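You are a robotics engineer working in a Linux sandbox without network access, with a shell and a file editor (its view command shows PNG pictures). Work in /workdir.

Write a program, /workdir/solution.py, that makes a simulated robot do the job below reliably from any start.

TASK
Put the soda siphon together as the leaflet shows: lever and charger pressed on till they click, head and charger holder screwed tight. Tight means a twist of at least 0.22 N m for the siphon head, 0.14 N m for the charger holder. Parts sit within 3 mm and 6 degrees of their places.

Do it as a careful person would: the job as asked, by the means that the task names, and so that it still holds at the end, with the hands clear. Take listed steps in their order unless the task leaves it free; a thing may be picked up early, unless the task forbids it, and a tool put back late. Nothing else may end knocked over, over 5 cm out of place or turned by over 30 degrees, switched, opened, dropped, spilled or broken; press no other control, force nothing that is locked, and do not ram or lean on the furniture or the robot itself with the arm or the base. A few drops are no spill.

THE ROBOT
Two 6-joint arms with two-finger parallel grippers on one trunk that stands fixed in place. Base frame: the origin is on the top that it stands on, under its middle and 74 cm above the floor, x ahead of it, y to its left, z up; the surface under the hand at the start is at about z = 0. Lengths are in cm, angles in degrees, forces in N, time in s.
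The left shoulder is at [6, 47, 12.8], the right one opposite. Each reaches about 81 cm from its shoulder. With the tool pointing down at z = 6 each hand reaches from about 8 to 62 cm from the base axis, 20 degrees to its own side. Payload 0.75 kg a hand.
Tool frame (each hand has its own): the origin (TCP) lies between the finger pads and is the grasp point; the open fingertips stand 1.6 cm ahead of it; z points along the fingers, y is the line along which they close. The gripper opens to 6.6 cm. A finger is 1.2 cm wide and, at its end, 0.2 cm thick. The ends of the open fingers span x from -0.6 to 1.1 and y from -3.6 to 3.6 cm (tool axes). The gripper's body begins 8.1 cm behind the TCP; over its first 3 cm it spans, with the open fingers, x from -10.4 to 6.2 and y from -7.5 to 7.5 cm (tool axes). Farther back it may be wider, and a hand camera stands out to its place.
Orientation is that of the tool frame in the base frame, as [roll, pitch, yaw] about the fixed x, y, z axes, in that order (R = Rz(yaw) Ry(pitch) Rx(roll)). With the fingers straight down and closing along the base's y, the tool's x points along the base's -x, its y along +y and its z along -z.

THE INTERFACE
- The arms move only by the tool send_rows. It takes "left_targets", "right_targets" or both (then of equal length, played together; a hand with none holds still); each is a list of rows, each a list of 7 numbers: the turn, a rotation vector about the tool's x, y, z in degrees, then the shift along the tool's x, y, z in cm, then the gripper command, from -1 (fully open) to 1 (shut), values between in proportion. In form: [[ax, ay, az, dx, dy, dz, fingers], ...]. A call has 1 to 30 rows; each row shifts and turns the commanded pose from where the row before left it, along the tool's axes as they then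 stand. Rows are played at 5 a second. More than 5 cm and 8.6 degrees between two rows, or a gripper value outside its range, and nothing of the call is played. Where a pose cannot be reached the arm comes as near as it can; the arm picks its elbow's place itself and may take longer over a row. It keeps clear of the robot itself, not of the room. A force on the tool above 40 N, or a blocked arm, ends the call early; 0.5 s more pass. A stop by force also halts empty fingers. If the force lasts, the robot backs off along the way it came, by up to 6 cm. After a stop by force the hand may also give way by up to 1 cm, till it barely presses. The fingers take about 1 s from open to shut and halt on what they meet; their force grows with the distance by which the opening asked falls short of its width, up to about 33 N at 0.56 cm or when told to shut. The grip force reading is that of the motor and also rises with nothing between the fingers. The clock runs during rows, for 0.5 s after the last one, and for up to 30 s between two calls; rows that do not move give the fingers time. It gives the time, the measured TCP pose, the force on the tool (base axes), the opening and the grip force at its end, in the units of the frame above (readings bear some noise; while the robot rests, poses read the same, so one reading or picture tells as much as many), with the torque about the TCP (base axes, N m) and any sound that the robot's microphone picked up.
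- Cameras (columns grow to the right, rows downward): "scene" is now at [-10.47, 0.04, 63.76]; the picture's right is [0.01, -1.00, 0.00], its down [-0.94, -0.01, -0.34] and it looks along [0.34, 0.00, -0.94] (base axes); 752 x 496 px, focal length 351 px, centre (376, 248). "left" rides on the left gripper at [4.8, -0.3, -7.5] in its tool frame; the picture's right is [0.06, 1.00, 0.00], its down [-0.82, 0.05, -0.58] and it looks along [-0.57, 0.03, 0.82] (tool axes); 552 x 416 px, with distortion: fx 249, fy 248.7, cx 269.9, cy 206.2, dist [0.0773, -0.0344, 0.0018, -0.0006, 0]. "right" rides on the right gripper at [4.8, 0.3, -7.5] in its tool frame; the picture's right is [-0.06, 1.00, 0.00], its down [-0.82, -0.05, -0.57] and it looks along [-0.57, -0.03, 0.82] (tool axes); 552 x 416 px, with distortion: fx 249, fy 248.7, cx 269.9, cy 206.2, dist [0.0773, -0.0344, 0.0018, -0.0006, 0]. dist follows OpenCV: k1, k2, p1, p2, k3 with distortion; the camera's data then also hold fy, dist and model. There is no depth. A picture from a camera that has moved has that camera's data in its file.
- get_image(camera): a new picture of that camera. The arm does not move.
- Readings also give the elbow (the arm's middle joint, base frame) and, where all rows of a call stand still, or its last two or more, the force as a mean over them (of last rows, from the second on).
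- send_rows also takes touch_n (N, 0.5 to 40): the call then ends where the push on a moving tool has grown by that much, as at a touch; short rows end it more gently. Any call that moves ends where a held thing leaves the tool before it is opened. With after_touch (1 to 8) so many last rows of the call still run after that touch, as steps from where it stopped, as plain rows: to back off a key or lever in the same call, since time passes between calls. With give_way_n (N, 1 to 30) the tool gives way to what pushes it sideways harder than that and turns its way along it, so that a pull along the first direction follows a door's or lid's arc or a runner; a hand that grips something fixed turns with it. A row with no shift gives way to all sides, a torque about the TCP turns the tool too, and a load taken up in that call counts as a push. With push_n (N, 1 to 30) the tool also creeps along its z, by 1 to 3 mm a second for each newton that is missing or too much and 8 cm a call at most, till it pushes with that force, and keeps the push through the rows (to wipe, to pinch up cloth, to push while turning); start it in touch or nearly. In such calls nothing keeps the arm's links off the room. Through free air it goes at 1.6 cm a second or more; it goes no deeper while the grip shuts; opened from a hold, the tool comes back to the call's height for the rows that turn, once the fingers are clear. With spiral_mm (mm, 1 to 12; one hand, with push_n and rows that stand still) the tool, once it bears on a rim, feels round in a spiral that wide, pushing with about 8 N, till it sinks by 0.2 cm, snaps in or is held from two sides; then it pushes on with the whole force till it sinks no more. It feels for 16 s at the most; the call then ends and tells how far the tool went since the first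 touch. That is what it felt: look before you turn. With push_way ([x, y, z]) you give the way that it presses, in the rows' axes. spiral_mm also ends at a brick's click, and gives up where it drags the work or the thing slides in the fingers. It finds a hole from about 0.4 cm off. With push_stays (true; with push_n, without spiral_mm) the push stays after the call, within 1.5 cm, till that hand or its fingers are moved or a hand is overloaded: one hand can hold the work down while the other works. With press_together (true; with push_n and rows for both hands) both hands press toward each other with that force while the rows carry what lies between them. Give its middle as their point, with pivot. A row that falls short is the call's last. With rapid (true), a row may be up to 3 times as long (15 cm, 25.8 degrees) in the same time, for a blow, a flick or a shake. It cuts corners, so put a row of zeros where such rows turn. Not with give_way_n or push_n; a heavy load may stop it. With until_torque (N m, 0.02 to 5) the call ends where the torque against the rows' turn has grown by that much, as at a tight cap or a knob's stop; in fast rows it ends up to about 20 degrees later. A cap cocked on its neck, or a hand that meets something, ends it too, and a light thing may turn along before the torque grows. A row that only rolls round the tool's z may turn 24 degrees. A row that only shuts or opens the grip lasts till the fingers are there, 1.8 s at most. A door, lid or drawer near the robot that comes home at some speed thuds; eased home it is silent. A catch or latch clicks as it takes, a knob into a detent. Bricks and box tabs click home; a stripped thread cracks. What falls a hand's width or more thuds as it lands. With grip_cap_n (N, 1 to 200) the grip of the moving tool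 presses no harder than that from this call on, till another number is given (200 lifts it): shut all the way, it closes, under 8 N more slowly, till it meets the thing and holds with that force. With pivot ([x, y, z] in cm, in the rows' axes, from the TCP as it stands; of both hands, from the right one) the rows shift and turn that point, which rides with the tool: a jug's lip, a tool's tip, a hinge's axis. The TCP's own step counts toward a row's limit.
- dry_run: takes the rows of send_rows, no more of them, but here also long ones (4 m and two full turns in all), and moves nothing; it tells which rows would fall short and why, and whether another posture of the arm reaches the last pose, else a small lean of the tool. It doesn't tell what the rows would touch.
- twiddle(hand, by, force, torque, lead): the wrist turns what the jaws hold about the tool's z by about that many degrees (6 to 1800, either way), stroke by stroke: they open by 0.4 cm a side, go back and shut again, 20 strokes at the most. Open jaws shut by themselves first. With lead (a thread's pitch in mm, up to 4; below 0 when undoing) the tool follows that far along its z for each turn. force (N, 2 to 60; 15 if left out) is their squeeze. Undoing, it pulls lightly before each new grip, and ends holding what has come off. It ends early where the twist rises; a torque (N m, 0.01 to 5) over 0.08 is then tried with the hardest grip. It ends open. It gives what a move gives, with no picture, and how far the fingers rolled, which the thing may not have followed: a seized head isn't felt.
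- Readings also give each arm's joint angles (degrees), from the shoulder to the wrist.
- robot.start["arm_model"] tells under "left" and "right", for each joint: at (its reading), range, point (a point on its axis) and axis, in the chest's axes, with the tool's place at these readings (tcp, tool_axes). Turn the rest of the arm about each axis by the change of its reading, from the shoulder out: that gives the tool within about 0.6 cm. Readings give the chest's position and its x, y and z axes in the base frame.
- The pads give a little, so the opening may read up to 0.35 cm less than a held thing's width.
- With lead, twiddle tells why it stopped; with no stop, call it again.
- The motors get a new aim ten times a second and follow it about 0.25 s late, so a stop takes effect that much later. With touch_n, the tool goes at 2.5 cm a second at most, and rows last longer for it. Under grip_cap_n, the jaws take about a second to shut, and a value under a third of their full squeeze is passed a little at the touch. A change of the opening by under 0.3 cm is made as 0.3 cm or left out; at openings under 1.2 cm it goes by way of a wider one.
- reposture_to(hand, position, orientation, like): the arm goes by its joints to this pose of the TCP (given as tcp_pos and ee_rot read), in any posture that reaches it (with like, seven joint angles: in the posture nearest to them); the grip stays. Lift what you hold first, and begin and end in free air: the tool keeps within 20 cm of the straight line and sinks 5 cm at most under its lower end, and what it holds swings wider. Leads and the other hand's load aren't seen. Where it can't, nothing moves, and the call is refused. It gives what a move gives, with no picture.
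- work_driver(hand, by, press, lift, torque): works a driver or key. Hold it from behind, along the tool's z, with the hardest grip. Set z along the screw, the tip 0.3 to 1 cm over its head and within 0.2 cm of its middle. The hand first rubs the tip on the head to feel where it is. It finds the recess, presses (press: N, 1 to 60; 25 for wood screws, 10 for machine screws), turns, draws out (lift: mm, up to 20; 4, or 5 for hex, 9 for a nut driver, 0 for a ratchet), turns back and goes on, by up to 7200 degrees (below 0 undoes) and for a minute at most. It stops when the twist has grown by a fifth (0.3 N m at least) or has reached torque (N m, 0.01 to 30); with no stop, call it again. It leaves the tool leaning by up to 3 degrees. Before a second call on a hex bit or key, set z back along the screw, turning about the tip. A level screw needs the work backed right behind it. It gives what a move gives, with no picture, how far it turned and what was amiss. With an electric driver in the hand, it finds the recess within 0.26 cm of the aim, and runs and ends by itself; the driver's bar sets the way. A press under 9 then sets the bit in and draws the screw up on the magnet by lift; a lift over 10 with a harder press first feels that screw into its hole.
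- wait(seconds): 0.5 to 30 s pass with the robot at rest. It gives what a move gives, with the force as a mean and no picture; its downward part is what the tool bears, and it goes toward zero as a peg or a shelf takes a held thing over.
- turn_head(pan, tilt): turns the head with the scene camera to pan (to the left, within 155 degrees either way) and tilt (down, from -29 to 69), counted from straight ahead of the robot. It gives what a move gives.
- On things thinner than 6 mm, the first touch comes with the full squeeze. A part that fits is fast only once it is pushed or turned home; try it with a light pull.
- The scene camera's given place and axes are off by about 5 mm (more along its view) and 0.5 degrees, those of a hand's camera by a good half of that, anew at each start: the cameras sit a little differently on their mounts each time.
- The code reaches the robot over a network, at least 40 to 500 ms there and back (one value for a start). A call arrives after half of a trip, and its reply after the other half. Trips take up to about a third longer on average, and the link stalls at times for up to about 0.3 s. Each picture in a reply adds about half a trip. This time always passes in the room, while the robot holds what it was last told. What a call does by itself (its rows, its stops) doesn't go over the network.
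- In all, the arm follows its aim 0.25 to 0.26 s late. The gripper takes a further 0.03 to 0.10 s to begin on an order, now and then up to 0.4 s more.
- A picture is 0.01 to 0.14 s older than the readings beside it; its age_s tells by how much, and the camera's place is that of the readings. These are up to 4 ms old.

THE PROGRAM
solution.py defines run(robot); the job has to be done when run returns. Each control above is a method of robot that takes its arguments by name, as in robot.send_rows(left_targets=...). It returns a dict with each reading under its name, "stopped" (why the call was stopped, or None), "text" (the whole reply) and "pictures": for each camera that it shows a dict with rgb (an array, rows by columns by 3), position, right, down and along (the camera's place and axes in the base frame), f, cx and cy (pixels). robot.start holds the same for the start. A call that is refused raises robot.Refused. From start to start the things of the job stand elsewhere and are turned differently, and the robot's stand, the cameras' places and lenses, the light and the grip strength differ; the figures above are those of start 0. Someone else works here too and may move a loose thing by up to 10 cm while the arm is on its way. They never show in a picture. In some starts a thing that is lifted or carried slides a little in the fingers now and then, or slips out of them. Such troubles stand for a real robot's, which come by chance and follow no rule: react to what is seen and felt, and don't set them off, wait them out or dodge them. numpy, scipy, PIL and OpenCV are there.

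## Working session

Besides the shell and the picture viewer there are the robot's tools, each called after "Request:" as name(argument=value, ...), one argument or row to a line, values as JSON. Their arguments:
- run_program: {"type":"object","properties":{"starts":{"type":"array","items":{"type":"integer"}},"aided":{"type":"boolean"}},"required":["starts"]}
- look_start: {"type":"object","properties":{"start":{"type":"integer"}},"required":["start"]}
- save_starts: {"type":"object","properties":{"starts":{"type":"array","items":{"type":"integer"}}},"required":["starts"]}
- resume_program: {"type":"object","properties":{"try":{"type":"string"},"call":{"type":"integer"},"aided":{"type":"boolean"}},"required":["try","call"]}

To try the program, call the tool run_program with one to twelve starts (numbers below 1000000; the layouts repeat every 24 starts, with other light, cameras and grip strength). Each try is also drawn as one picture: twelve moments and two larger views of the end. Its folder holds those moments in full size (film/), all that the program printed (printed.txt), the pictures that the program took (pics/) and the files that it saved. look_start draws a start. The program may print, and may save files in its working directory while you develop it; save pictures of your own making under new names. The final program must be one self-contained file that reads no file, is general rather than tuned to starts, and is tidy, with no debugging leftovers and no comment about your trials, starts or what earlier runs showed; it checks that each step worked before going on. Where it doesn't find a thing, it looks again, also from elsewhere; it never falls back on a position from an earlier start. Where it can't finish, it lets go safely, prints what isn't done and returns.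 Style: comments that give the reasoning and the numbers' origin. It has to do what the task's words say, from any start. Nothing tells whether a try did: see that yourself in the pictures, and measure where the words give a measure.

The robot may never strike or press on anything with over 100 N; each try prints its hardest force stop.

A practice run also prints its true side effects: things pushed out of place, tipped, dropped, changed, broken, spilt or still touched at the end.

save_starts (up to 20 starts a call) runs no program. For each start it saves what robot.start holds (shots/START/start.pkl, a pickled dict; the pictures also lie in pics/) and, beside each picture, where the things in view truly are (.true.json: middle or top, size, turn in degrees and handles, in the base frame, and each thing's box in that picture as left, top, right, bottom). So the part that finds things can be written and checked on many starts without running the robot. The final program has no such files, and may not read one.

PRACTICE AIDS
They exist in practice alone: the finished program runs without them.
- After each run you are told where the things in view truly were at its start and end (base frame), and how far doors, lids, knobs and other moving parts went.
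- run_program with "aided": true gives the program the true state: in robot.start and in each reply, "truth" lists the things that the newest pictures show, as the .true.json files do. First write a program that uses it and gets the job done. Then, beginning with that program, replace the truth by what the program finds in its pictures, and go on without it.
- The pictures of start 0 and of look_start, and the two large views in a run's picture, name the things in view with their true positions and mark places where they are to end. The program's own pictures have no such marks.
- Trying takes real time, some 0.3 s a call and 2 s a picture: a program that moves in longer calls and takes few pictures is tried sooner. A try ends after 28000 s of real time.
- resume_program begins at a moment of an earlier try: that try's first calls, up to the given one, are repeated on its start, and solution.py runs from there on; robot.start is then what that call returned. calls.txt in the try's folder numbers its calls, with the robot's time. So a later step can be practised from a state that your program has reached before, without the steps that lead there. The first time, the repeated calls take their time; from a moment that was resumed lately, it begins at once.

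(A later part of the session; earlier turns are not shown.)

```bash
cd /workdir; wc -l src/*.py; cat src/d_body.py src/e_arm.py
```

```text
    66 src/a_geo.py
   120 src/b_shape.py
    93 src/c_kin.py
   118 src/d_body.py
   299 src/e_arm.py
   218 src/f_view.py
   121 src/g_find.py
    91 src/h_calib.py
   140 src/i_grasp.py
   211 src/j_cell.py
   148 src/k_hand.py
   223 src/l_place.py
   127 src/m_fasten.py
    82 src/n_job.py
  2057 total


# ---------------------------------------------------------------- room
# The arms are sets of balls (x, y, z, radius); everything else is boxes and cylinders.

def balls(a, b, count):
    return np.linspace(a, b, count)


def solid(low, high, round_=False, frame=np.eye(4)):
    low, high = np.array(low, float), np.array(high, float)
    return frame @ pose((low + high) / 2), (high - low) / 2, round_


def post(radius, z0, z1, x=0.0, y=0.0, frame=np.eye(4)):
    return solid((x - radius, y - radius, z0), (x + radius, y + radius, z1), True, frame)


# The robot's fixed parts, from pictures: the camera mast, and each arm's plate, column and rear box.
STAND = [post(5, -1, 4.6), post(3.9, 4, 11), post(1.9, 0, 60, frame=pose(10 * Z, rot(-17.3 * Y)))]
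for y in (47, -47):
    STAND += [post(10.4, -1, 1.1, 6, y), post(7, 0, 9, 6, y), post(5.5, 8, 15.5, 6, y),
              solid((-14, y - 5.5, -1), (0, y + 5.5, 6.5))]

SOLIDS = {
    "bottle": [post(3.15, 0, 13.2), post(1.45, 13, 15.4)],
    "neck tube": [post(1.4, 0, 4.8)],
    "dip tube": [post(0.5, 0, 15.3), post(1.4, 13.7, 14)],
    "gasket": [post(1.35, 0, 0.8)],
    "head": [post(2.05, 0, 4.6), post(0.55, 4, 5.5), post(1.15, 2.6, 4.7, SOCKET), solid((-0.55, -6, 1), (0.55, -2, 4))],
    "lever": [solid((-0.8, -0.8, 0), (0.8, 5.3, 1.7))],
    "charger": [post(0.9, 0, 6.5)],
    "holder": [post(1.35, 0, 7)],
    "block": [solid((-9.5, -3.5, 0), (9.5, 3.5, 3))],
    # The board with all that stands under it, and whatever it may hide from the camera behind it.
    "leaflet": [solid((-21.3, 0, -20), (21.3, 30.7, 0.4), frame=turn(60 * X)), solid((-34, 18, 0), (34, 50, 27))],
    # What screwing needs round the bottle's axis: room for the fingers and the spout, and for the hand's body.
    "work": [post(6.4, 14, 21), post(14, 24, 60)],
}

PAD_X, TIP = 0.3, 1.6   # the fingers' centre line, and their tips, in the tool's frame
HAND = np.r_[balls((-0.4, -6.3, -9.2, 2.1), (-0.4, 6.3, -9.2, 2.1), 7),      # rail
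             balls((1.1, -6.3, -9.2, 2.1), (1.1, 6.3, -9.2, 2.1), 7),
             balls((3.4, 0, -8.8, 1.0), (5.1, 0, -8.4, 1.7), 2),             # hand camera
             balls((-1.6, 0, -12, 3.6), (-9.4, 0, -12, 3.7), 4),             # motor and bracket
             balls((0, 0, -15.5, 4.2), (0, 0, -20, 4.2), 3)]                 # wrist
FOREARM = balls((0, 0, 0, 3.8), (0, 0, 25, 3.8), 8)
UPPER_ARM = balls((0, 0, 7, 3.6), (0, 0, 30, 3.6), 7)


def finger_section(z):
    """Half the width, and the thickness, of the wedge-shaped finger at this z of the tool's frame."""
    back = np.minimum(TIP - z, 7.6)
    return 0.52 + 0.27 * back, 0.2 + 0.36 * back


def finger_balls(opening):
    z = np.array([1.5, 1.1, 0.5, -0.3, -1.3, -2.6, -4.1, -5.8, -7.2])
    half, thick = finger_section(z)
    return np.concatenate([np.c_[PAD_X + edge * (half - thick / 2), side * (opening + thick) / 2, z, 0.56 * thick]
                           for side in (1, -1) for edge in (1, -1)])


def finger_shape(opening, side, spare):
    """One finger as the hand camera sees it, made larger by spare on all sides."""
    rings = []
    for z in (-8, -8, -5, TIP + spare, TIP + spare):
        half, thick = finger_section(z - (z < 0))
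        rings.append(np.c_[oblong(2 * (half + spare), thick + 2 * spare) + (PAD_X, side * (opening + thick) / 2),
                           [z] * 4])
    rings[0], rings[-1] = rings[0] * 0 + rings[0].mean(0), rings[-1] * 0 + rings[-1].mean(0)
    return np.array(rings), "black"


def placed(name, T):
    return [(T @ frame, half, round_) for frame, half, round_ in SOLIDS[name]]


def distance(solids, points):
    """Signed distance from each point to the nearest solid."""
    flat = points.reshape(-1, 3).astype(np.float32)
    best = np.full(len(flat), 99.0, np.float32)
    for frame, half, round_ in solids:
        frame, half = frame.astype(np.float32), half.astype(np.float32)
        x, y, z = abs(frame[:3, :3].T @ (flat - frame[:3, 3]).T)
        x, y = (np.hypot(x, y) - half[0], np.float32(-99)) if round_ else (x - half[0], y - half[1])
        z = z - half[2]
        outside = np.sqrt(np.maximum(x, 0) ** 2 + np.maximum(y, 0) ** 2 + np.maximum(z, 0) ** 2)
        best = np.minimum(best, outside + np.minimum(np.maximum(np.maximum(x, y), z), 0))
    return best.reshape(points.shape[:-1])


def blocked(solids, spheres, eye, points):
    """Which points are hidden from eye by these solids and balls."""
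    rays = points - eye
    hidden = np.zeros(len(rays), bool)
    for frame, half, round_ in solids:
        half = half * ((0.85, 0.85, 1) if round_ else 1)
        start, way = (eye - frame[:3, 3]) @ frame[:3, :3], rays @ frame[:3, :3] + 1e-9
        a, b = (-half - start) / way, (half - start) / way
        enter, leave = np.minimum(a, b).max(1), np.maximum(a, b).min(1)
        hidden |= (enter < leave) & (leave > 0) & (enter < 1)
    centres, length = spheres[:, :3] - eye, norm(rays, axis=1)[:, None]
    along = (rays / length) @ centres.T
    inside = (centres ** 2).sum(1) - along ** 2 < spheres[:, 3] ** 2
    return hidden | (inside & (along > 0) & (along < length - spheres[:, 3])).any(1)


def spread(points, count):
    """So many of the points, as far from each other as can be."""
    chosen, far = [], norm(points - points.mean(0), axis=1)
    for _ in range(count):
        chosen.append(points[far.argmax()])
        far = np.minimum(far if len(chosen) > 1 else np.inf, norm(points - chosen[-1], axis=1))
    return np.array(chosen)


HULL = {name: spread(shape.mid, 70 if name == "bottle" else 24) for name, shape in SHAPES.items()}


# ---------------------------------------------------------------- arms

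OPEN = 6.6
PACE = np.array([0.2, 0.2, 0.15, 0.13, 0.13, 0.13])   # about how many rows a degree of each joint takes
COMPLIANCE = np.array([0.44, 0.43, 0.26, 0.6, 0.6, 4.0])   # degrees that a command leads for 1 N m read, as measured
LOADED = 0.62   # beyond its friction, a joint needs only this share of that lead

# What makes an arm's true pose differ from its reading, and the spread of each: zero of the six joints, shift and
# turn of the camera on its mount, give of the joints under the arm's weight, shift and tilt of the shoulder.
ZERO, MOUNT, GIVE, FOOT = (slice(k, k + 6) for k in range(0, 24, 6))
SPREAD = np.r_[1, 0.5, 0.5, 3, 2, 3, [0.3] * 6, 0.01, 0.05, 0.1, 0.4, 0.4, 0.01, [0.2] * 3, 0.4, 0.4, 0.01]


class Setback(Exception):
    """A step did not go as planned, and may be tried again."""


def eased(count):
    t = np.arange(1, count + 1) / count
    return t - 0.6 * np.sin(2 * np.pi * t) / (2 * np.pi)


def between(a, b, t):
    """Joint angles on the way from a to b. Where the wrist stretches, its two rolls share an axis and the arm
    could not tell them apart, so they stand still there."""
    fine = np.linspace(0, 1, 60)
    free = np.cumsum(abs(a[4] + fine * (b[4] - a[4])) > 12) + 1e-6 * fine
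    roll = np.interp(t, fine, (free - free[0]) / (free[-1] - free[0]))
    return a + np.stack([t, t, t, roll, t, roll], -1) * (b - a)


def in_range(q):
    """Clear of the joints' limits, of the stretched elbow and of the stretched wrist."""
    inside = (q > LOW + (5, 5, 26, 8, 4, 6)) & (q < HIGH - (5, 4, 8, 8, 6, 6))
    return inside.all(-1) & (abs(q[..., 4]) > 18)


def shortened(way, more, reach):
    """The shortest free way through the corners of this one, the middles of its legs, and more postures. A corner costs
    two rows, and legs are checked only as needed."""
    middles = np.array([between(a, b, 0.5) for a, b in zip(way, way[1:])])
    nodes, last = list(np.r_[way, middles[in_range(middles)], more]), len(way) - 1
    cost, good = norm((np.array(nodes)[:, None] - nodes) * PACE, axis=2) + 2, {(k, k + 1) for k in range(last)}
    while True:
        before, way = dijkstra(cost.T, indices=last, return_predecessors=True)[1], [0]
        while way[-1] != last:
            way.append(before[way[-1]])
        for i, j in zip(way, way[1:]):
            if (i, j) not in good and reach(nodes[i], nodes[j]) is not nodes[j]:
                cost[i, j] = 0
                break
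            good.add((i, j))
        else:
            return np.array(nodes)[way]


class Arm:
    """Joint angles are always as read; poses are always true, as far as the calibration knows."""

    def __init__(self, robot, hand, sounds):
        self.robot, self.hand, self.sounds, self.other = robot, hand, sounds, None
        self.errors = np.zeros(24)
        self.opening = OPEN
        self.load = self.grasp = None   # the held part's name and its pose in the tool's frame, and by which grip it is held
        self.read(robot.start)
        self.mount = inv(forward(self.q, hand)) @ given_pose(robot.start["pictures"][hand])
        self.aim, self.readings = self.felt_aim(), 1   # the command, and from how many readings that is known
        self.random = np.random.default_rng(0)

    # ---- where it is

    def read(self, reply):
        axes = Rotation.from_euler("xyz", reply[self.hand + "_ee_rot"], degrees=True).as_matrix()
        self.q = refine(np.delete(reply[self.hand + "_joint angles"], 2),
                        pose(reply[self.hand + "_tcp_pos"], axes), self.hand)
        self.reply, self.width = reply, reply[self.hand + "_gripper_width"]

    def foot(self):
        place = pose(shoulder(self.hand))
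        return nudge(place, self.errors[FOOT]) @ inv(place)

    def links(self, q):
        q = q + self.errors[ZERO]
        return self.foot() @ chain(q + self.errors[GIVE] * gravity(q, self.hand), self.hand)

    def camera(self, q):
        return self.links(q)[..., 6, :, :] @ nudge(self.mount, self.errors[MOUNT])

    @property
    def tool(self):
        return self.links(self.q)[6]

    def joints(self, T, bend=None):
        q = backward(inv(self.foot()) @ T, self.hand, np.sign(self.q[4]) if bend is None else bend)
        return q - self.errors[GIVE] * gravity(q, self.hand) - self.errors[ZERO]

    def spheres(self, q=None):
        """The arm without its fingers, as balls in the base frame."""
        links = self.links(self.q if q is None else q)
        return np.concatenate([np.c_[apply(links[k], b[:, :3]), b[:, 3]]
                               for k, b in ((6, HAND), (2, FOREARM), (1, UPPER_ARM))])

    def finger_spheres(self):
        local = finger_balls(self.width)
        return np.c_[apply(self.tool, local[:, :3]), local[:, 3]][local[:, 3] > 0.3]

    def clearance(self, q, things, opening=None, load=(), near=(), floor=0.0):
        """Room around the arm at joint angles q (n, 6). The load, which is the held part unless given, is meant to
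        come close to the things named in near; it and the fingers may do so with the table if that is named."""
        links = self.links(q)
        fingers = finger_balls(max(self.width, self.opening) if opening is None else opening)
        rigid = np.r_[fingers, HAND]
        centres = np.concatenate([apply(links[:, k], b[:, :3]) for k, b in ((6, rigid), (2, FOREARM), (1, UPPER_ARM))], 1)
        radii = np.r_[rigid[:, 3], FOREARM[:, 3], UPPER_ARM[:, 3]]
        a, b, c = len(fingers), len(rigid), len(rigid) + len(FOREARM)
        low = 2.0 * ("table" in near)
        others = np.r_[self.other.spheres(), self.other.finger_spheres()]

        def apart(p, r, p2, r2):
            square = (p ** 2).sum(-1)[..., None] + (p2 ** 2).sum(-1)[..., None, :] - 2 * p @ np.swapaxes(p2, -1, -2)
            return (np.sqrt(np.maximum(square, 0)) - r2).min(-1) - r

        room = [distance([s for thing in things.items() for s in placed(*thing)], centres) - radii,
                centres[:, :c, 2] - floor + low * (np.arange(c) < a) - radii[:c],
                distance(STAND, centres[:, :c]) - radii[:c],
                apart(centres, radii, others[:, :3], others[:, 3]),
                apart(centres[:, :b], radii[:b], centres[:, c:], radii[c:]) + 0.5,
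                apart(centres[:, a:b - 3], radii[a:b - 3], centres[:, b:c], radii[b:c]) + 2.5]
        load = self.load if load == () else load
        if load:
            points = apply(links[:, 6] @ load[1], HULL[load[0]])
            solids = STAND + [s for thing in things.items() if thing[0] not in near for s in placed(*thing)]
            room += [distance(solids, points) - 0.1, points[..., 2] - floor + low,
                     apart(points, 0, others[:, :3], others[:, 3]), apart(points, 0, centres[:, c:], radii[c:])]
            if load[0] == "bottle":   # it is carried upright: a lean of 25 degrees counts as touching
                room.append(50 * ((links[:, 6] @ load[1])[:, 2, 2:3] - 0.906))
        return np.concatenate(room, 1).min(1)

    # ---- how it moves

    def lag(self, q, slack=0):
        """How far each joint's command must lie beyond q: by its sag under the arm's weight, and by the share slack
        (-1 to 1) of its friction's dead band. Both were measured by moving the joints to and fro."""
        load = gravity(q, self.hand)
        sag = (0, -0.2, 0.1, 0, -0.05, 0) - load * (0, 0.177, 0.11, 0.8, 0.43, 0)
        return sag + slack * ((0.12, 0.47, 0.4, 0.08, 0.19, 0.17) + abs(load) * (0, 0.098, 0, 0, 0, 0))

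    def effort(self):
        """The torque that each joint's motor works against, friction and all. The force is given for the wrist."""
        axes, links = lever_arms(self.q, self.hand)
        force = self.reply.get(self.hand + "_mean force", self.reply[self.hand + "_force"])
        return np.cross(axes, links[4, :3, 3] - links[:6, :3, 3]) @ force / 100 + axes @ self.reply[self.hand + "_torque"]

    def strain(self):
        """That effort as a lead of the command, and the most that friction alone accounts for."""
        return (0, 0.3, 0, 0, 0, 0) - COMPLIANCE * self.effort(), self.lag(self.q, 1) - self.lag(self.q)

    def felt_aim(self):
        """The arm does not tell its command, but the motors' effort shows how far off that lies."""
        lead, band = self.strain()
        return self.q + self.lag(self.q) + LOADED * lead + (1 - LOADED) * np.clip(lead, -1.3 * band, 1.3 * band)

    def bearing(self, way):
        """With how many N the tool pushes along way at least: what shoulder or elbow do beyond their friction."""
        levers, (lead, band) = way @ np.degrees(jacobian(self.q, self.hand)[:3]) / 100, self.strain()
        return ((lead * np.sign(levers) - band) / COMPLIANCE / np.maximum(abs(levers), 0.2))[1:3].max()

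    def rows(self, aims, longest=(8.5, 4.9)):
        out = []
        for a, b in zip([self.aim] + list(aims), aims):
            for count in range(1, 30):
                T = forward(np.linspace(a, b, count + 1), self.hand)
                steps = inv(T[:-1]) @ T[1:]
                rows = np.c_[rotvec(steps[:, :3, :3]), steps[:, :3, 3], [1 - 2 * self.opening / OPEN] * count]
                if norm(rows[:, :3], axis=1).max() < longest[0] and norm(rows[:, 3:6], axis=1).max() < longest[1]:
                    break
            out += rows.tolist()
        return out

    def play(self, aims, hold=2, free=False, **options):
        """Send the arm through these commands, and give it hold rows to come to rest. In free air (free), the
        running mean that tells where its command lies gets one more value; a stop begins that mean anew."""
        rows = self.rows(list(aims) + [aims[-1]] * hold)
        self.aim = aims[-1]
        for k in range(0, len(rows), 30):
            reply = self.robot.send_rows(**{self.hand + "_targets": rows[k:k + 30]}, **options)
            self.read(reply)
            self.other.read(reply)
            self.sounds += re.findall("snap|pop", reply.get("heard") or "")
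            if reply["stopped"]:
                self.aim, self.readings = self.felt_aim(), 1
                if "torque" not in reply["stopped"]:
                    raise Setback(f"the {self.hand} arm was stopped: {reply['stopped']}")
                return
        if free:
            self.readings = min(self.readings + 1, 5)
            self.aim = self.aim + (self.felt_aim() - self.aim) / self.readings

    def follow(self, path, **options):
        """Move through these joint angles, a row each, with the commands led by the joints' lag."""
        aims, last, sag = [], self.q, self.lag(self.q)
        slack = np.clip((self.aim - last - sag) / (self.lag(last, 1) - sag), -1, 1)
        for q in path:
            slack, last = np.clip(slack + (q - last) / 0.15, -1, 1), q
            aims.append(q + self.lag(q, slack))
        self.play(aims, **options)

    def pushing(self, force):
        """The command at which the tool pushes with this force (N, base axes) where it now is."""
        lead = LOADED * COMPLIANCE * (force @ np.degrees(jacobian(self.q, self.hand)[:3])) / 100
        return self.q + lead + self.lag(self.q, np.clip(lead / 0.2, -1, 1))

    def push(self, force, rows=1, **options):
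        self.play(np.linspace(self.aim, self.pushing(force), rows + 1)[1:], **options)

    def slide(self, *poses, pace=1.2, **options):
        """On straight lines through these poses, by about pace (cm) a row."""
        path = [self.q]
        for a, b in zip((self.tool,) + poses, poses):
            step = gap(a, b)
            t = eased(int(max(norm(step[:3]) / pace, norm(step[3:]) / 5)) + 1)[:, None]
            path += list(self.joints(pose(a[:3, 3] + t * step[:3], rot(t * step[3:]) @ a[:3, :3])))
        if not ((path > LOW) & (path < HIGH)).all() or abs(np.diff(path, axis=0)).max() > 25:
            raise Setback(f"the {self.hand} arm cannot reach along that line")
        self.follow(path[1:], **options)

    def creep(self, T, way, point=(0, 0, 0), step=0.25, force=4.0):
        """Go on along way, in which the arm has just moved, until this point of the tool is where it is at pose T, or
        something holds it back with this force; tell how far is left. The command's turn is coarse (some 0.4 degrees), so
        only its place is changed, by small steps, each of which also takes back what the last one strayed."""
        point, behind = np.array(point, float), 0.0
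        miss = apply(T, point) - apply(self.tool, point)
        while miss @ way > 0.07 and behind < np.interp(self.bearing(way) - force, (-0.01, 0, 3), (2, 0.3, 0.05)):
            ahead = min(miss @ way, step)
            shift = ahead * way + np.clip(0.8 * (miss - (miss @ way) * way), -0.2, 0.2)
            # The base joint moves the tool sideways alone, so its dead band has to be crossed on purpose.
            swing = jacobian(self.q, self.hand)[:3, 0]
            turn_ = shift @ swing / (swing @ swing)
            if abs(turn_) > 0.04:
                shift += swing * np.clip(0.1 * np.sign(turn_) - (self.aim - self.q)[0], *sorted((0, 0.2 * np.sign(turn_))))
            self.play([backward(pose(shift) @ forward(self.aim, self.hand), self.hand, np.sign(self.aim[4]))])
            before, miss = miss, apply(T, point) - apply(self.tool, point)
            behind = max(0.0, behind + max(ahead, 0.15) - (before - miss) @ way - 0.08)
            note("   creep", miss, behind, gap(self.tool, T)[3:], self.bearing(way))
        return miss @ way

    def approach(self, T, way, last=0.5, **options):
        """Along way to the pose T: quickly, then the last stretch (cm) with care."""
        self.slide(pose(-last * way) @ T, pace=0.8)
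        return self.creep(T, way, **options)

    def route(self, goal, things, margin=2.0, **options):
        """Corners of a free way to the goal. From each end a tree of free legs grows toward postures above or behind that
        end, then toward ever wilder random ones, until the two meet."""
        ends = np.array([self.q, goal])
        least = self.clearance(ends, things, **options)

        def reach(a, b):
            """b, if the way there is free; else a posture a little short of what is in the way."""
            q = between(a, b, np.linspace(0, 1, int(2.5 * norm((b - a) * PACE)) + 3))
            # Near its two ends the way may be as tight as the ends themselves.
            allowed = (least - 0.15 + 0.5 * np.maximum(norm((q[:, None] - ends) * PACE, axis=2) - 0.5, 0)).min(1)
            free = self.clearance(q, things, **options) > np.minimum(allowed, margin)
            return b if free.all() else q[int(0.75 * free.argmin())]

        def grow(tree, target):
            way = tree[norm(([way[-1] for way in tree] - target) * PACE, axis=1).argmin()]
            q = reach(way[-1], target)
            if q is target or in_range(q) and abs(q - way[-1]).max() > 2:
                tree.append(way + [q])
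            return tree[-1][-1] is q

        if reach(self.q, goal) is goal:
            return ends
        up, back = np.array([(4, 0), (0, 5), (5, 5), (10, 0), (12, 5), (18, 0), (20, 8)]).T[:, :, None]
        near = np.stack([self.joints(pose(up * Z) @ self.links(q)[6] @ pose(-back * Z), np.sign(q[4])) for q in ends], 1)
        near, trees = near.reshape(-1, 6), ([[self.q]], [[goal]])
        for k in range(3000):
            own, other = trees[k % 2], trees[1 - k % 2]
            wide = np.array([25, 25, 30, 30, 35, 50]) * min(0.5 + k / 100, 1.6) * self.random.random()
            target = near[k] if k < len(near) else own[self.random.integers(len(own))][-1] + wide * self.random.normal(size=6)
            if in_range(target) and grow(own, target) and grow(other, own[-1][-1]) and other[-1][-1] is own[-1][-1]:
                return shortened(np.array(trees[0][-1] + trees[1][-1][-2::-1]), near[in_range(near)], reach)
        raise Setback(f"the {self.hand} arm finds no free way")

    def travel(self, goal, things, **options):
        corners, path = self.route(goal, things, **options), []
        for a, b in zip(corners, corners[1:]):
            T = forward(between(a, b, np.linspace(0, 1, 21)), self.hand)
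            steps = inv(T[:-1]) @ T[1:]
            count = 20 * max(norm(steps[:, :3, 3], axis=1).max() / 2.8, norm(rotvec(steps[:, :3, :3]), axis=1).max() / 5.3)
            path += [*between(a, b, eased(int(count) + 2)), b]
        self.follow(path, free=True)

    def grip(self, opening, **options):
        self.opening = opening
        self.play([self.aim], hold=3, **options)
```

```bash
cd /workdir; cat src/a_geo.py src/b_shape.py src/f_view.py
```

```text
import copy
import re
from collections import namedtuple

import cv2
import numpy as np
from scipy.sparse.csgraph import dijkstra
from scipy.spatial.transform import Rotation

# ---------------------------------------------------------------- geometry
# Lengths are in cm and angles in degrees; a pose is a 4 x 4 matrix.

X, Y, Z = np.eye(3)
SIDE = {"left": 1, "right": -1}
OTHER = {"left": "right", "right": "left"}
inv = np.linalg.inv
norm = np.linalg.norm


def unit(v):
    return v / (norm(v, axis=-1, keepdims=True) + 1e-12)


def rot(vector):
    return Rotation.from_rotvec(np.radians(vector)).as_matrix()


def rotvec(R):
    return np.degrees(Rotation.from_matrix(R).as_rotvec())


def pose(p=(0, 0, 0), R=np.eye(3)):
    p, R = np.asarray(p, float), np.asarray(R, float)
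    T = np.zeros(np.broadcast_shapes(p.shape[:-1], R.shape[:-2]) + (4, 4))
    T[..., :3, :3], T[..., :3, 3], T[..., 3, 3] = R, p, 1
    return T


def turn(vector):
    return pose(R=rot(vector))


def apply(T, points):
    return points @ np.swapaxes(T[..., :3, :3], -1, -2) + (T[:3, 3] if T.ndim == 2 else T[..., None, :3, 3])


def nudge(T, step):
    """T shifted by step[:3] and turned about its own origin by step[3:], both in the outer axes."""
    return pose(T[:3, 3] + step[:3], rot(step[3:]) @ T[:3, :3])


def gap(A, B):
    """The step that nudges A onto B."""
    return np.r_[B[:3, 3] - A[:3, 3], rotvec(B[:3, :3] @ A[:3, :3].T)]


def wrap(angle):
    return (angle + 180) % 360 - 180


def heading(v):
    return np.degrees(np.arctan2(v[..., 1], v[..., 0]))


def angle_between(a, b):
    return np.degrees(np.arccos(np.clip((unit(a) * unit(b)).sum(-1), -1, 1)))


# ---------------------------------------------------------------- shapes

class Shape:
    """A surface made of skins, each a stack of rings with one paint for every band between two rings."""

    def __init__(self, *skins, grain=0.25):
        quads, paints, edges = [], [], []
        for rings, paint in skins:
            after = np.roll(rings, -1, axis=1)
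            bands, sides = len(rings) - 1, rings.shape[1]
            face = len(paints) + np.arange(bands * sides).reshape(bands, sides)
            quads += list(np.stack([rings[:-1], after[:-1], after[1:], rings[1:]], 2).reshape(-1, 4, 3))
            paints += list(np.repeat(paint.split() * (bands if " " not in paint else 1), sides))
            edges += zip(rings[1:-1].reshape(-1, 3), after[1:-1].reshape(-1, 3), face[1:].ravel(), face[:-1].ravel())
            edges += zip(rings[:-1].reshape(-1, 3), rings[1:].reshape(-1, 3),
                         np.roll(face, 1, axis=1).ravel(), face.ravel())
        self.quads, self.paint = np.array(quads), np.array(paints)
        self.normals = unit(np.cross(self.quads[:, 2] - self.quads[:, 0], self.quads[:, 3] - self.quads[:, 1]))
        # Every edge is cut into short pieces; each knows the faces to its left and to its right.
        a, b, left, right = map(np.array, zip(*edges))
        count = np.maximum(1, np.round(norm(b - a, axis=1) / grain)).astype(int)
        which = np.repeat(np.arange(len(a)), count)
        along = np.concatenate([(np.arange(n) + 0.5) / n for n in count])[:, None]
        self.mid = a[which] + along * (b - a)[which]
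        self.run = ((b - a) / count[:, None])[which]
        self.left, self.right = left[which], right[which]
        corners = self.quads.reshape(-1, 3)
        self.centre = (corners.min(0) + corners.max(0)) / 2
        self.radius = norm(corners - self.centre, axis=1).max()

    def facing(self, eye):
        return ((eye - self.quads[:, 0]) * self.normals).sum(1) > 0

    def hides(self, eye, points, slack=0.12):
        """Which points lie behind this shape as seen from eye (all in the shape's own frame)."""
        front = self.facing(eye)
        quads, rays = self.quads[front] - eye, points - eye
        inside = np.ones((len(rays), len(quads)), bool)
        for k in range(4):
            inside &= rays @ np.cross(quads[:, k], quads[:, (k + 1) % 4]).T <= 1e-9
        i, j = np.nonzero(inside)
        normals = self.normals[front][j]
        share = (quads[j, 0] * normals).sum(1) / np.minimum((rays[i] * normals).sum(1), -1e-9)
        hidden = np.zeros(len(rays), bool)
        hidden[i[(share > 0) & ((1 - share) * norm(rays[i], axis=1) > slack)]] = True
        return hidden

    def outline(self, eye):
        """The visible edge pieces: place, run, outward direction, paint inside and paint outside ("" if unknown)."""
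        front = self.facing(eye)
        a, b = front[self.left], front[self.right]
        pick = np.nonzero((a != b) | (a & b & (self.paint[self.left] != self.paint[self.right])))[0]
        mid, a, b = self.mid[pick], a[pick], b[pick]
        run = self.run[pick] * np.where(a, 1, -1)[:, None]
        out = unit(np.cross(run, eye - mid))
        inner = self.paint[np.where(a, self.left[pick], self.right[pick])]
        outer = np.where(a & b, self.paint[self.right[pick]], "")
        seen = ~self.hides(eye, mid + 0.02 * out * (outer == "")[:, None])
        return mid[seen], run[seen], out[seen], inner[seen], outer[seen]


def lathe(profile, paint, at=(0, 0, 0), sides=32):
    """A skin of revolution; the profile (radius, height) runs from the bottom outward, up, and inward."""
    r, z = np.array(profile, float).T[:, :, None]
    a = np.arange(sides) * 2 * np.pi / sides
    r = r * (1 + 0.33 * (np.pi / sides) ** 2)  # the polygon's mean radius is the circle's
    return np.stack([r * np.cos(a), r * np.sin(a), z + 0 * a], -1) + at, paint


def sweep(path, section, paint):
    """A skin with closed ends along a path in the y-z plane; section holds (along x, across) for its corners."""
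    path = np.array(path, float)
    ways = unit(np.diff(path, axis=0))
    across = np.cross(unit(np.r_[ways[:1], ways[:-1] + ways[1:], ways[-1:]]), X)
    section = np.array(section, float)
    rings = path[:, None] + section[:, :1] * X + section[:, 1:] * across[:, None]
    return np.r_[rings[:1] * 0 + path[0], rings, rings[:1] * 0 + path[-1]], paint


def oblong(a, b):
    return np.array([(1, -1), (1, 1), (-1, 1), (-1, -1)]) * (a / 2, b / 2)


def box(size, foot, paint):
    return sweep([foot, np.add(foot, size[2] * Z)], oblong(*size[:2]), paint)


def hoop(radius, sides=12):
    a = np.arange(sides) * 2 * np.pi / sides
    return radius * np.c_[np.cos(a), np.sin(a)]


# The parts as measured in close pictures, each upright as it is in the finished siphon, origin under its axis.
# Faces painted "any" mirror their surroundings or lie in shade; their edges are not looked for.
SOCKET = 3.42
SHAPES = {
    "bottle": Shape(lathe([(0, 0), (3.1, 0), (3.1, 0.9), (3, 0.9), (3, 11), (2.93, 11.95), (2.49, 13), (1.41, 13.55),
                           (1.41, 15.4), (1.13, 15.4), (1.13, 12), (0, 12)],
                          "any black any any any any any any white any any"), grain=0.3),
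    "neck tube": Shape(lathe([(0.74, 0), (1.02, 0), (1.02, 4.6), (1.4, 4.6), (1.4, 4.8), (0.74, 4.8), (0.74, 0)],
                             "pale pale pale white white any")),
    "dip tube": Shape(lathe([(0, 0), (0.39, 0), (0.39, 13), (0.65, 13.75), (1.39, 13.75), (1.39, 13.95), (0.48, 13.95),
                             (0.48, 15.3), (0, 15.3)], "pale pale grey grey grey grey grey grey"), grain=0.4),
    "gasket": Shape(lathe([(0.56, 0), (1.34, 0), (1.34, 0.8), (0.56, 0.8), (0.56, 0)], "red")),
    "head": Shape(lathe([(0, 0), (2.05, 0), (2.05, 2.4), (1.82, 4.3), (1, 4.5), (0, 4.6)], "any any any white white"),
                  lathe([(0, 2.6), (1.15, 2.6), (1.15, 3.6), (0.94, 3.6), (0.94, 4.67), (0.54, 4.67), (0.54, 3.6),
                         (0, 3.6)], "any any any gold gold any any", SOCKET * X, 24),
                  box((1, 1.5, 1), (2.2, 0, 2.6), "any"), box((0.78, 0.78, 1.1), (0, 0, 4.4), "any"),
                  sweep([(0, -1.7, 3.46), (0, -4.15, 3.39), (0, -5.47, 1.33)], hoop(0.53), "black")),
    "lever": Shape(box((1.57, 1.57, 1.04), (0, 0, 0), "black"), box((1.55, 2.02, 0.6), (0, 0.25, 1.04), "black"),
                   sweep([(0, 1.1, 1.47), (0, 5.22, 0.28)], oblong(1.38, 0.44), "black")),
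    "charger": Shape(lathe([(0, 0), (0.42, 0), (0.42, 1.05), (0.88, 2.06), (0.88, 6.05), (0.64, 6.35), (0, 6.5)],
                           "gold", sides=24)),
    "holder": Shape(lathe([(0, 6), (1, 6), (1, 0), (1.31, 0), (1.35, 6.45), (1.14, 7), (0, 7)],
                          "black black black black black any", sides=24)),
    "block": Shape(box((19, 7, 3), (0, 0, 0), "any any birch"), grain=0.5),
    "leaflet": Shape(sweep([(0, 0, 0.1), (0, 15, 26.2)], oblong(42, 0.3), "paper"), grain=1.5),
}


# ---------------------------------------------------------------- pictures

def ramp(value, zero, one):
    return np.clip((value - zero) / (one - zero), 0, 1)


def sample(image, pixels):
    pixels = pixels.astype(np.float32)
    flat = pixels.reshape(-1, 2)
    flat = np.r_[flat, np.zeros((-len(flat) % 256, 2), np.float32)].reshape(-1, 256, 2)
    if not flat.size:
        return np.zeros(pixels.shape[:-1] + image.shape[2:], np.float32)
    out = cv2.remap(image, flat, None, cv2.INTER_LINEAR, borderMode=cv2.BORDER_REPLICATE)
    return out.reshape((-1,) + image.shape[2:])[:pixels.size // 2].reshape(pixels.shape[:-1] + image.shape[2:])


def given_pose(picture):
    axes = Rotation.from_matrix(np.array([picture["right"], picture["down"], picture["along"]]).T)
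    return pose(picture["position"], axes.as_matrix())


class View:
    """A picture with its lens, its place (camera), and what of the robot was in the way when it was taken."""

    def __init__(self, picture, arms=(), arm=None):
        self.rgb, self.given, self.arm = picture["rgb"], given_pose(picture), arm
        self.camera = self.given
        self.focal = np.array([picture["f"], picture.get("fy", picture["f"])])
        self.centre = np.array([picture["cx"], picture["cy"]]) - 0.5   # counted from the first pixel's middle
        self.lens = np.array(picture.get("dist", np.zeros(5)), float)
        self.tool = self.fingers = self.wood = None
        self.maps, self.held = {}, []   # held: shape and pose of a part in the fingers, which hides what is behind it
        if arm:
            # The camera's given place is a fresh reading of the arm.
            self.q = arm.q = refine(arm.q, self.camera @ inv(arm.mount), arm.hand)
            self.fingers = Shape(*(finger_shape(arm.width, side, 0.12) for side in (1, -1)), grain=9)
            self.locate()
        self.spheres = np.concatenate([np.zeros((0, 4))] + [a.spheres()[len(HAND) * (a is arm):] for a in arms]
                                      + [a.finger_spheres() for a in arms if a is not arm])

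    def locate(self):
        self.tool, self.camera = self.arm.links(self.q)[6], self.arm.camera(self.q)

    @property
    def eye(self):
        return self.camera[:3, 3]

    def project(self, points):
        local = (points - self.eye) @ self.camera[:3, :3]
        x, y = np.moveaxis(local[..., :2] / np.maximum(local[..., 2:], 0.01), -1, 0)
        k1, k2, p1, p2, k3 = self.lens
        rr = np.minimum(x * x + y * y, 2.6)  # the lens model holds only inside the picture
        radial = 1 + rr * (k1 + rr * (k2 + rr * k3))
        bent = [x * radial + 2 * p1 * x * y + p2 * (rr + 2 * x * x), y * radial + p1 * (rr + 2 * y * y) + 2 * p2 * x * y]
        return np.stack(bent, -1) * self.focal + self.centre

    def bearings(self, pixels):
        """Unit rays through these pixels, in the camera's axes."""
        flat = ((pixels - self.centre) / self.focal).reshape(-1, 1, 2)
        flat = cv2.undistortPointsIter(flat, np.eye(3), self.lens, None, None, (3, 30, 1e-9)).reshape(-1, 2)
        return unit(np.c_[flat, np.ones(len(flat))])

    def sees(self, points, things=()):
        """Which points are in the picture, and hidden neither by the robot nor by things (name, pose)."""
        pixels = self.project(points)
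        seen = ((pixels > 3) & (pixels < np.array(self.rgb.shape[1::-1]) - 4)).all(1)
        seen &= (points - self.eye) @ self.camera[:3, 2] > 1
        seen[seen] = ~blocked(STAND, self.spheres, self.eye, points[seen])
        screens = [(SHAPES[name], T) for name, T in things] + self.held + [(self.fingers, self.tool)] * bool(self.arm)
        for shape, T in screens:
            local, eye = apply(inv(T), points), apply(inv(T), self.eye)
            near = seen & (norm(np.cross(unit(local - eye), shape.centre - eye), axis=1) < shape.radius)
            if near.any():
                seen[near] = ~shape.hides(eye, local[near])
        return seen

    def table_colours(self):
        """Colours from the middle of the table, which is mostly bare wood."""
        points = np.mgrid[2:23, -32:33, 0:1].reshape(3, -1).T * 1.0
        return sample(self.rgb, self.project(points[self.sees(points)]))

    def paint(self, name):
        """How much each pixel looks like this paint (0 to 255). Colours are taken as log ratios to the bare wood,
        which cancels the camera's brightness and cast: a neutral surface has warm = -0.28 and yellow = -0.44."""
        if name not in self.maps:
            r, g, b = np.log((self.rgb + np.float32(8)) / (self.wood + 8).astype(np.float32)).transpose(2, 0, 1)
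            light, warm, yellow = g, r - g, g - b
            neutral = -warm - yellow
            self.maps[name] = np.uint8(255 * {
                "black": lambda: np.maximum(ramp((r + g) / 2, -0.6, -1.25) * ramp(abs(warm), 0.9, 0.6),
                                            0.8 / 255 * self.paint("grey")),  # its sheen
                "red": lambda: ramp(warm, 0.25, 0.7),
                "teal": lambda: ramp(warm, -0.4, -0.9),
                "gold": lambda: ramp(yellow - 2 * warm, 0.12, 0.5) * ramp(yellow, -0.05, 0.15) * ramp(light, -1.2, -0.6),
                "white": lambda: ramp(neutral, 0.25, 0.6) * ramp(light, -0.5, 0.0) * ramp(warm, -0.9, -0.6),
                "paper": lambda: ramp(neutral, 0.2, 0.45) * ramp(light, -0.4, 0.0),
                "pale": lambda: ramp(neutral, 0.1, 0.45) * ramp(light, -1.0, -0.5),
                "grey": lambda: ramp(neutral, 0.35, 0.8) * ramp(light, 0.15, -0.15) * ramp(light, -1.5, -1.0)
                * ramp(warm, -0.9, -0.6),
                "birch": lambda: ramp(light - warm, 0.05, 0.3) * ramp(neutral, 0.5, 0.35) * ramp(yellow, 0.35, 0.2),
                "wood": lambda: ramp(abs(warm), 0.16, 0.08) * ramp(abs(yellow - 0.08), 0.3, 0.2) * ramp(light, -0.9, -0.6),
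            }[name]())
        return self.maps[name]

    def amount(self, name, pixels):
        """How much of this paint there is at these pixels (0 to 1)."""
        return sample(self.paint(name), pixels) / np.float32(255)

    def outline(self, shape, T, things=()):
        """The shape's visible edges at pose T: points, pixels, outward normals, lengths in pixels, and paints."""
        mid, run, out, inner, outer = shape.outline(apply(inv(T), self.eye))
        flip = inner == "any"
        paints, out = np.where(flip, outer, inner), np.where(flip[:, None], -out, out)
        points = apply(T, mid)
        keep = (paints != "") & (paints != "any")
        keep[keep] = self.sees(points[keep], things)
        points, pixels = points[keep], self.project(points[keep])
        along = self.project(points + 0.1 * run[keep] @ T[:3, :3].T) - pixels
        normals = unit(along[:, ::-1] * (1, -1))
        normals *= np.sign((normals * (self.project(points + 0.02 * out[keep] @ T[:3, :3].T) - pixels)).sum(1))[:, None]
        return points, pixels, normals, np.minimum(10 * norm(along, axis=1), 6), paints[keep]

    def contrast(self, pixels, normals, paints, depth=1.5):
        """How much more of its paint lies just inside each edge than just outside (pixels: edges, ..., 2)."""
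        out = np.zeros(pixels.shape[:-1])
        step = depth * normals.reshape((-1,) + (1,) * (pixels.ndim - 2) + (2,))
        for name in set(paints):
            k = paints == name
            out[k] = self.amount(name, pixels[k] - step[k]) - self.amount(name, pixels[k] + step[k])
        return out

    def edges(self, pixels, normals, paints, reach):
        """Along each normal: how far off the likeliest true edge is, in pixels, and how sure that is (0 to 1)."""
        offsets = np.arange(-np.ceil(reach) - 1, np.ceil(reach) + 1.1, 0.5)
        line = pixels[:, None] + offsets[:, None] * normals[:, None]
        colours = sample(cv2.GaussianBlur(self.rgb.astype(np.float32), (0, 0), 0.6), line)
        slope = norm(colours[:, 2:] - colours[:, :-2], axis=2)
        before, here, after, offsets = slope[:, :-2], slope[:, 1:-1], slope[:, 2:], offsets[2:-2]
        sure = ramp(self.contrast(line[:, 2:-2], normals, paints), 0.03, 0.4) * ramp(here, 2, 9)
        merit = sure * np.sqrt(here) * (here >= before) * (here > after) * np.exp(-(offsets / reach) ** 2)
        i, k = np.arange(len(pixels)), merit.argmax(1)
        bulge = (before - after)[i, k] / np.minimum((before - 2 * here + after)[i, k], -1e-6)
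        return offsets[k] + 0.25 * np.clip(bulge, -1, 1), sure[i, k] * (merit[i, k] > 0)


TRIALS = np.r_[np.zeros((1, 6)), np.random.default_rng(0).normal(size=(1500, 6))]


def fit(shape, start, views, spread_, things=(), frame=None):
    """The pose near start at which the shape's edges lie on those in the pictures, and the share that does.
    spread_ is how far it may have shifted and turned, along and about the axes of frame."""
    frame = pose(start[:3, 3]) if frame is None else frame
    pivot, axes, spread_ = frame[:3, 3], frame[:3, :3], np.array(spread_, float)
    x, found, total = np.zeros(6), 0.0, 0.0

    def moved():
        return frame @ pose(x[:3], rot(x[3:])) @ inv(frame) @ start

    def outlines():
        """Each view's edges, and how their pixels move with x."""
        for view in views:
            points, pixels, normals, length, paints = view.outline(shape, moved(), things)
            if len(points) > 3:
                slope = np.stack([view.project(points + 0.01 * a) - pixels for a in np.eye(3)], -1) * 100
                lever = (points - pivot - axes @ x[:3])[:, None]
                flow = np.concatenate([slope @ axes, np.radians(np.cross(lever, slope) @ axes)], -1)
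                yield view, pixels, normals, length, paints, flow

    for scale in (1, 0.3):  # first by trial, since the nearest edge need not be the right one
        steps = (scale * spread_ * TRIALS).astype(np.float32)
        merit = -0.5 * (((x + steps) / spread_) ** 2).sum(1)
        for view, pixels, normals, length, paints, flow in outlines():
            k = slice(None, None, len(pixels) // 50 + 1)
            tried = pixels[k, None] + steps @ flow[k].transpose(0, 2, 1)
            merit += 0.6 * k.step * length[k] @ view.contrast(tried, normals[k], paints[k], 1 + scale)
        x = x + steps[merit.argmax()]
    for span in (4, 2.5, 1.5, 1.5):
        H, pull, found, total = np.diag(spread_ ** -2), -x / spread_ ** 2, 0.0, 0.0
        for view, pixels, normals, length, paints, flow in outlines():
            off, sure = view.edges(pixels, normals, paints, span)
            J = np.einsum("ni,nij->nj", normals, flow)
            weight = length * sure / (1 + (2 * off / span) ** 2) / span ** 2
            H += J.T @ (J * weight[:, None])
            pull += J.T @ (weight * off)
            found += (length * sure * ramp(abs(off), 1.6, 0.6)).sum()
            total += length.sum()
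        x = x + np.linalg.solve(H, pull)
    return moved(), found / (total + 15)


def on_leaflet(across, up):
    return np.array([(x, 0.5 * s, 0.866 * s) for x in across for s in up])


def find_leaflet(view):
    """The leaflet's pose: the one that covers the most paper and has bare wood before it and on both sides."""
    zones = [(on_leaflet(np.linspace(-20, 20, 9), (1, 4, 9, 16)), 2), (on_leaflet((-22.5, -24), (0, 3, 6, 9)), -1),
             (on_leaflet((22.5, 24), (0, 3, 6, 9)), -1), (on_leaflet(np.linspace(-21, 21, 12), (-1, -2)) * (1, 2, 0), -1)]
    paper = cv2.blur(view.paint("paper").astype(np.float32) - view.paint("wood"), (5, 5))

    def merits(grid):
        T, total = pose(grid * (1, 1, 0), spin(Z, grid[:, 2])), 0
        for points, weight in zones:
            pixels = view.project(apply(T, points))
            total += weight * (sample(paper, pixels) * ((pixels > 0) & (pixels < paper.shape[::-1])).all(-1)).mean(1)
        return total

    def best(grid):
        return grid[np.concatenate([merits(part) for part in np.array_split(grid, 20)]).argmax()]

    grid = np.mgrid[-40:51:2, -40:41:2, -180:180:6].reshape(3, -1).T * 1.0
    grid = grid[(spin(Z, grid[:, 2])[:, :2, 1] * grid[:, :2]).sum(1) > 4]  # it faces the robot
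    for step in (0.7, 0.25):
        grid = best(grid) + np.mgrid[-4:5, -4:5, -4:5].reshape(3, -1).T * (step, step, 2.5 * step)
    x, y, yaw = best(grid)
    return fit(SHAPES["leaflet"], pose((x, y, 0), rot(yaw * Z)), [view], (1, 1, 0.01, 0.1, 0.1, 2))
```

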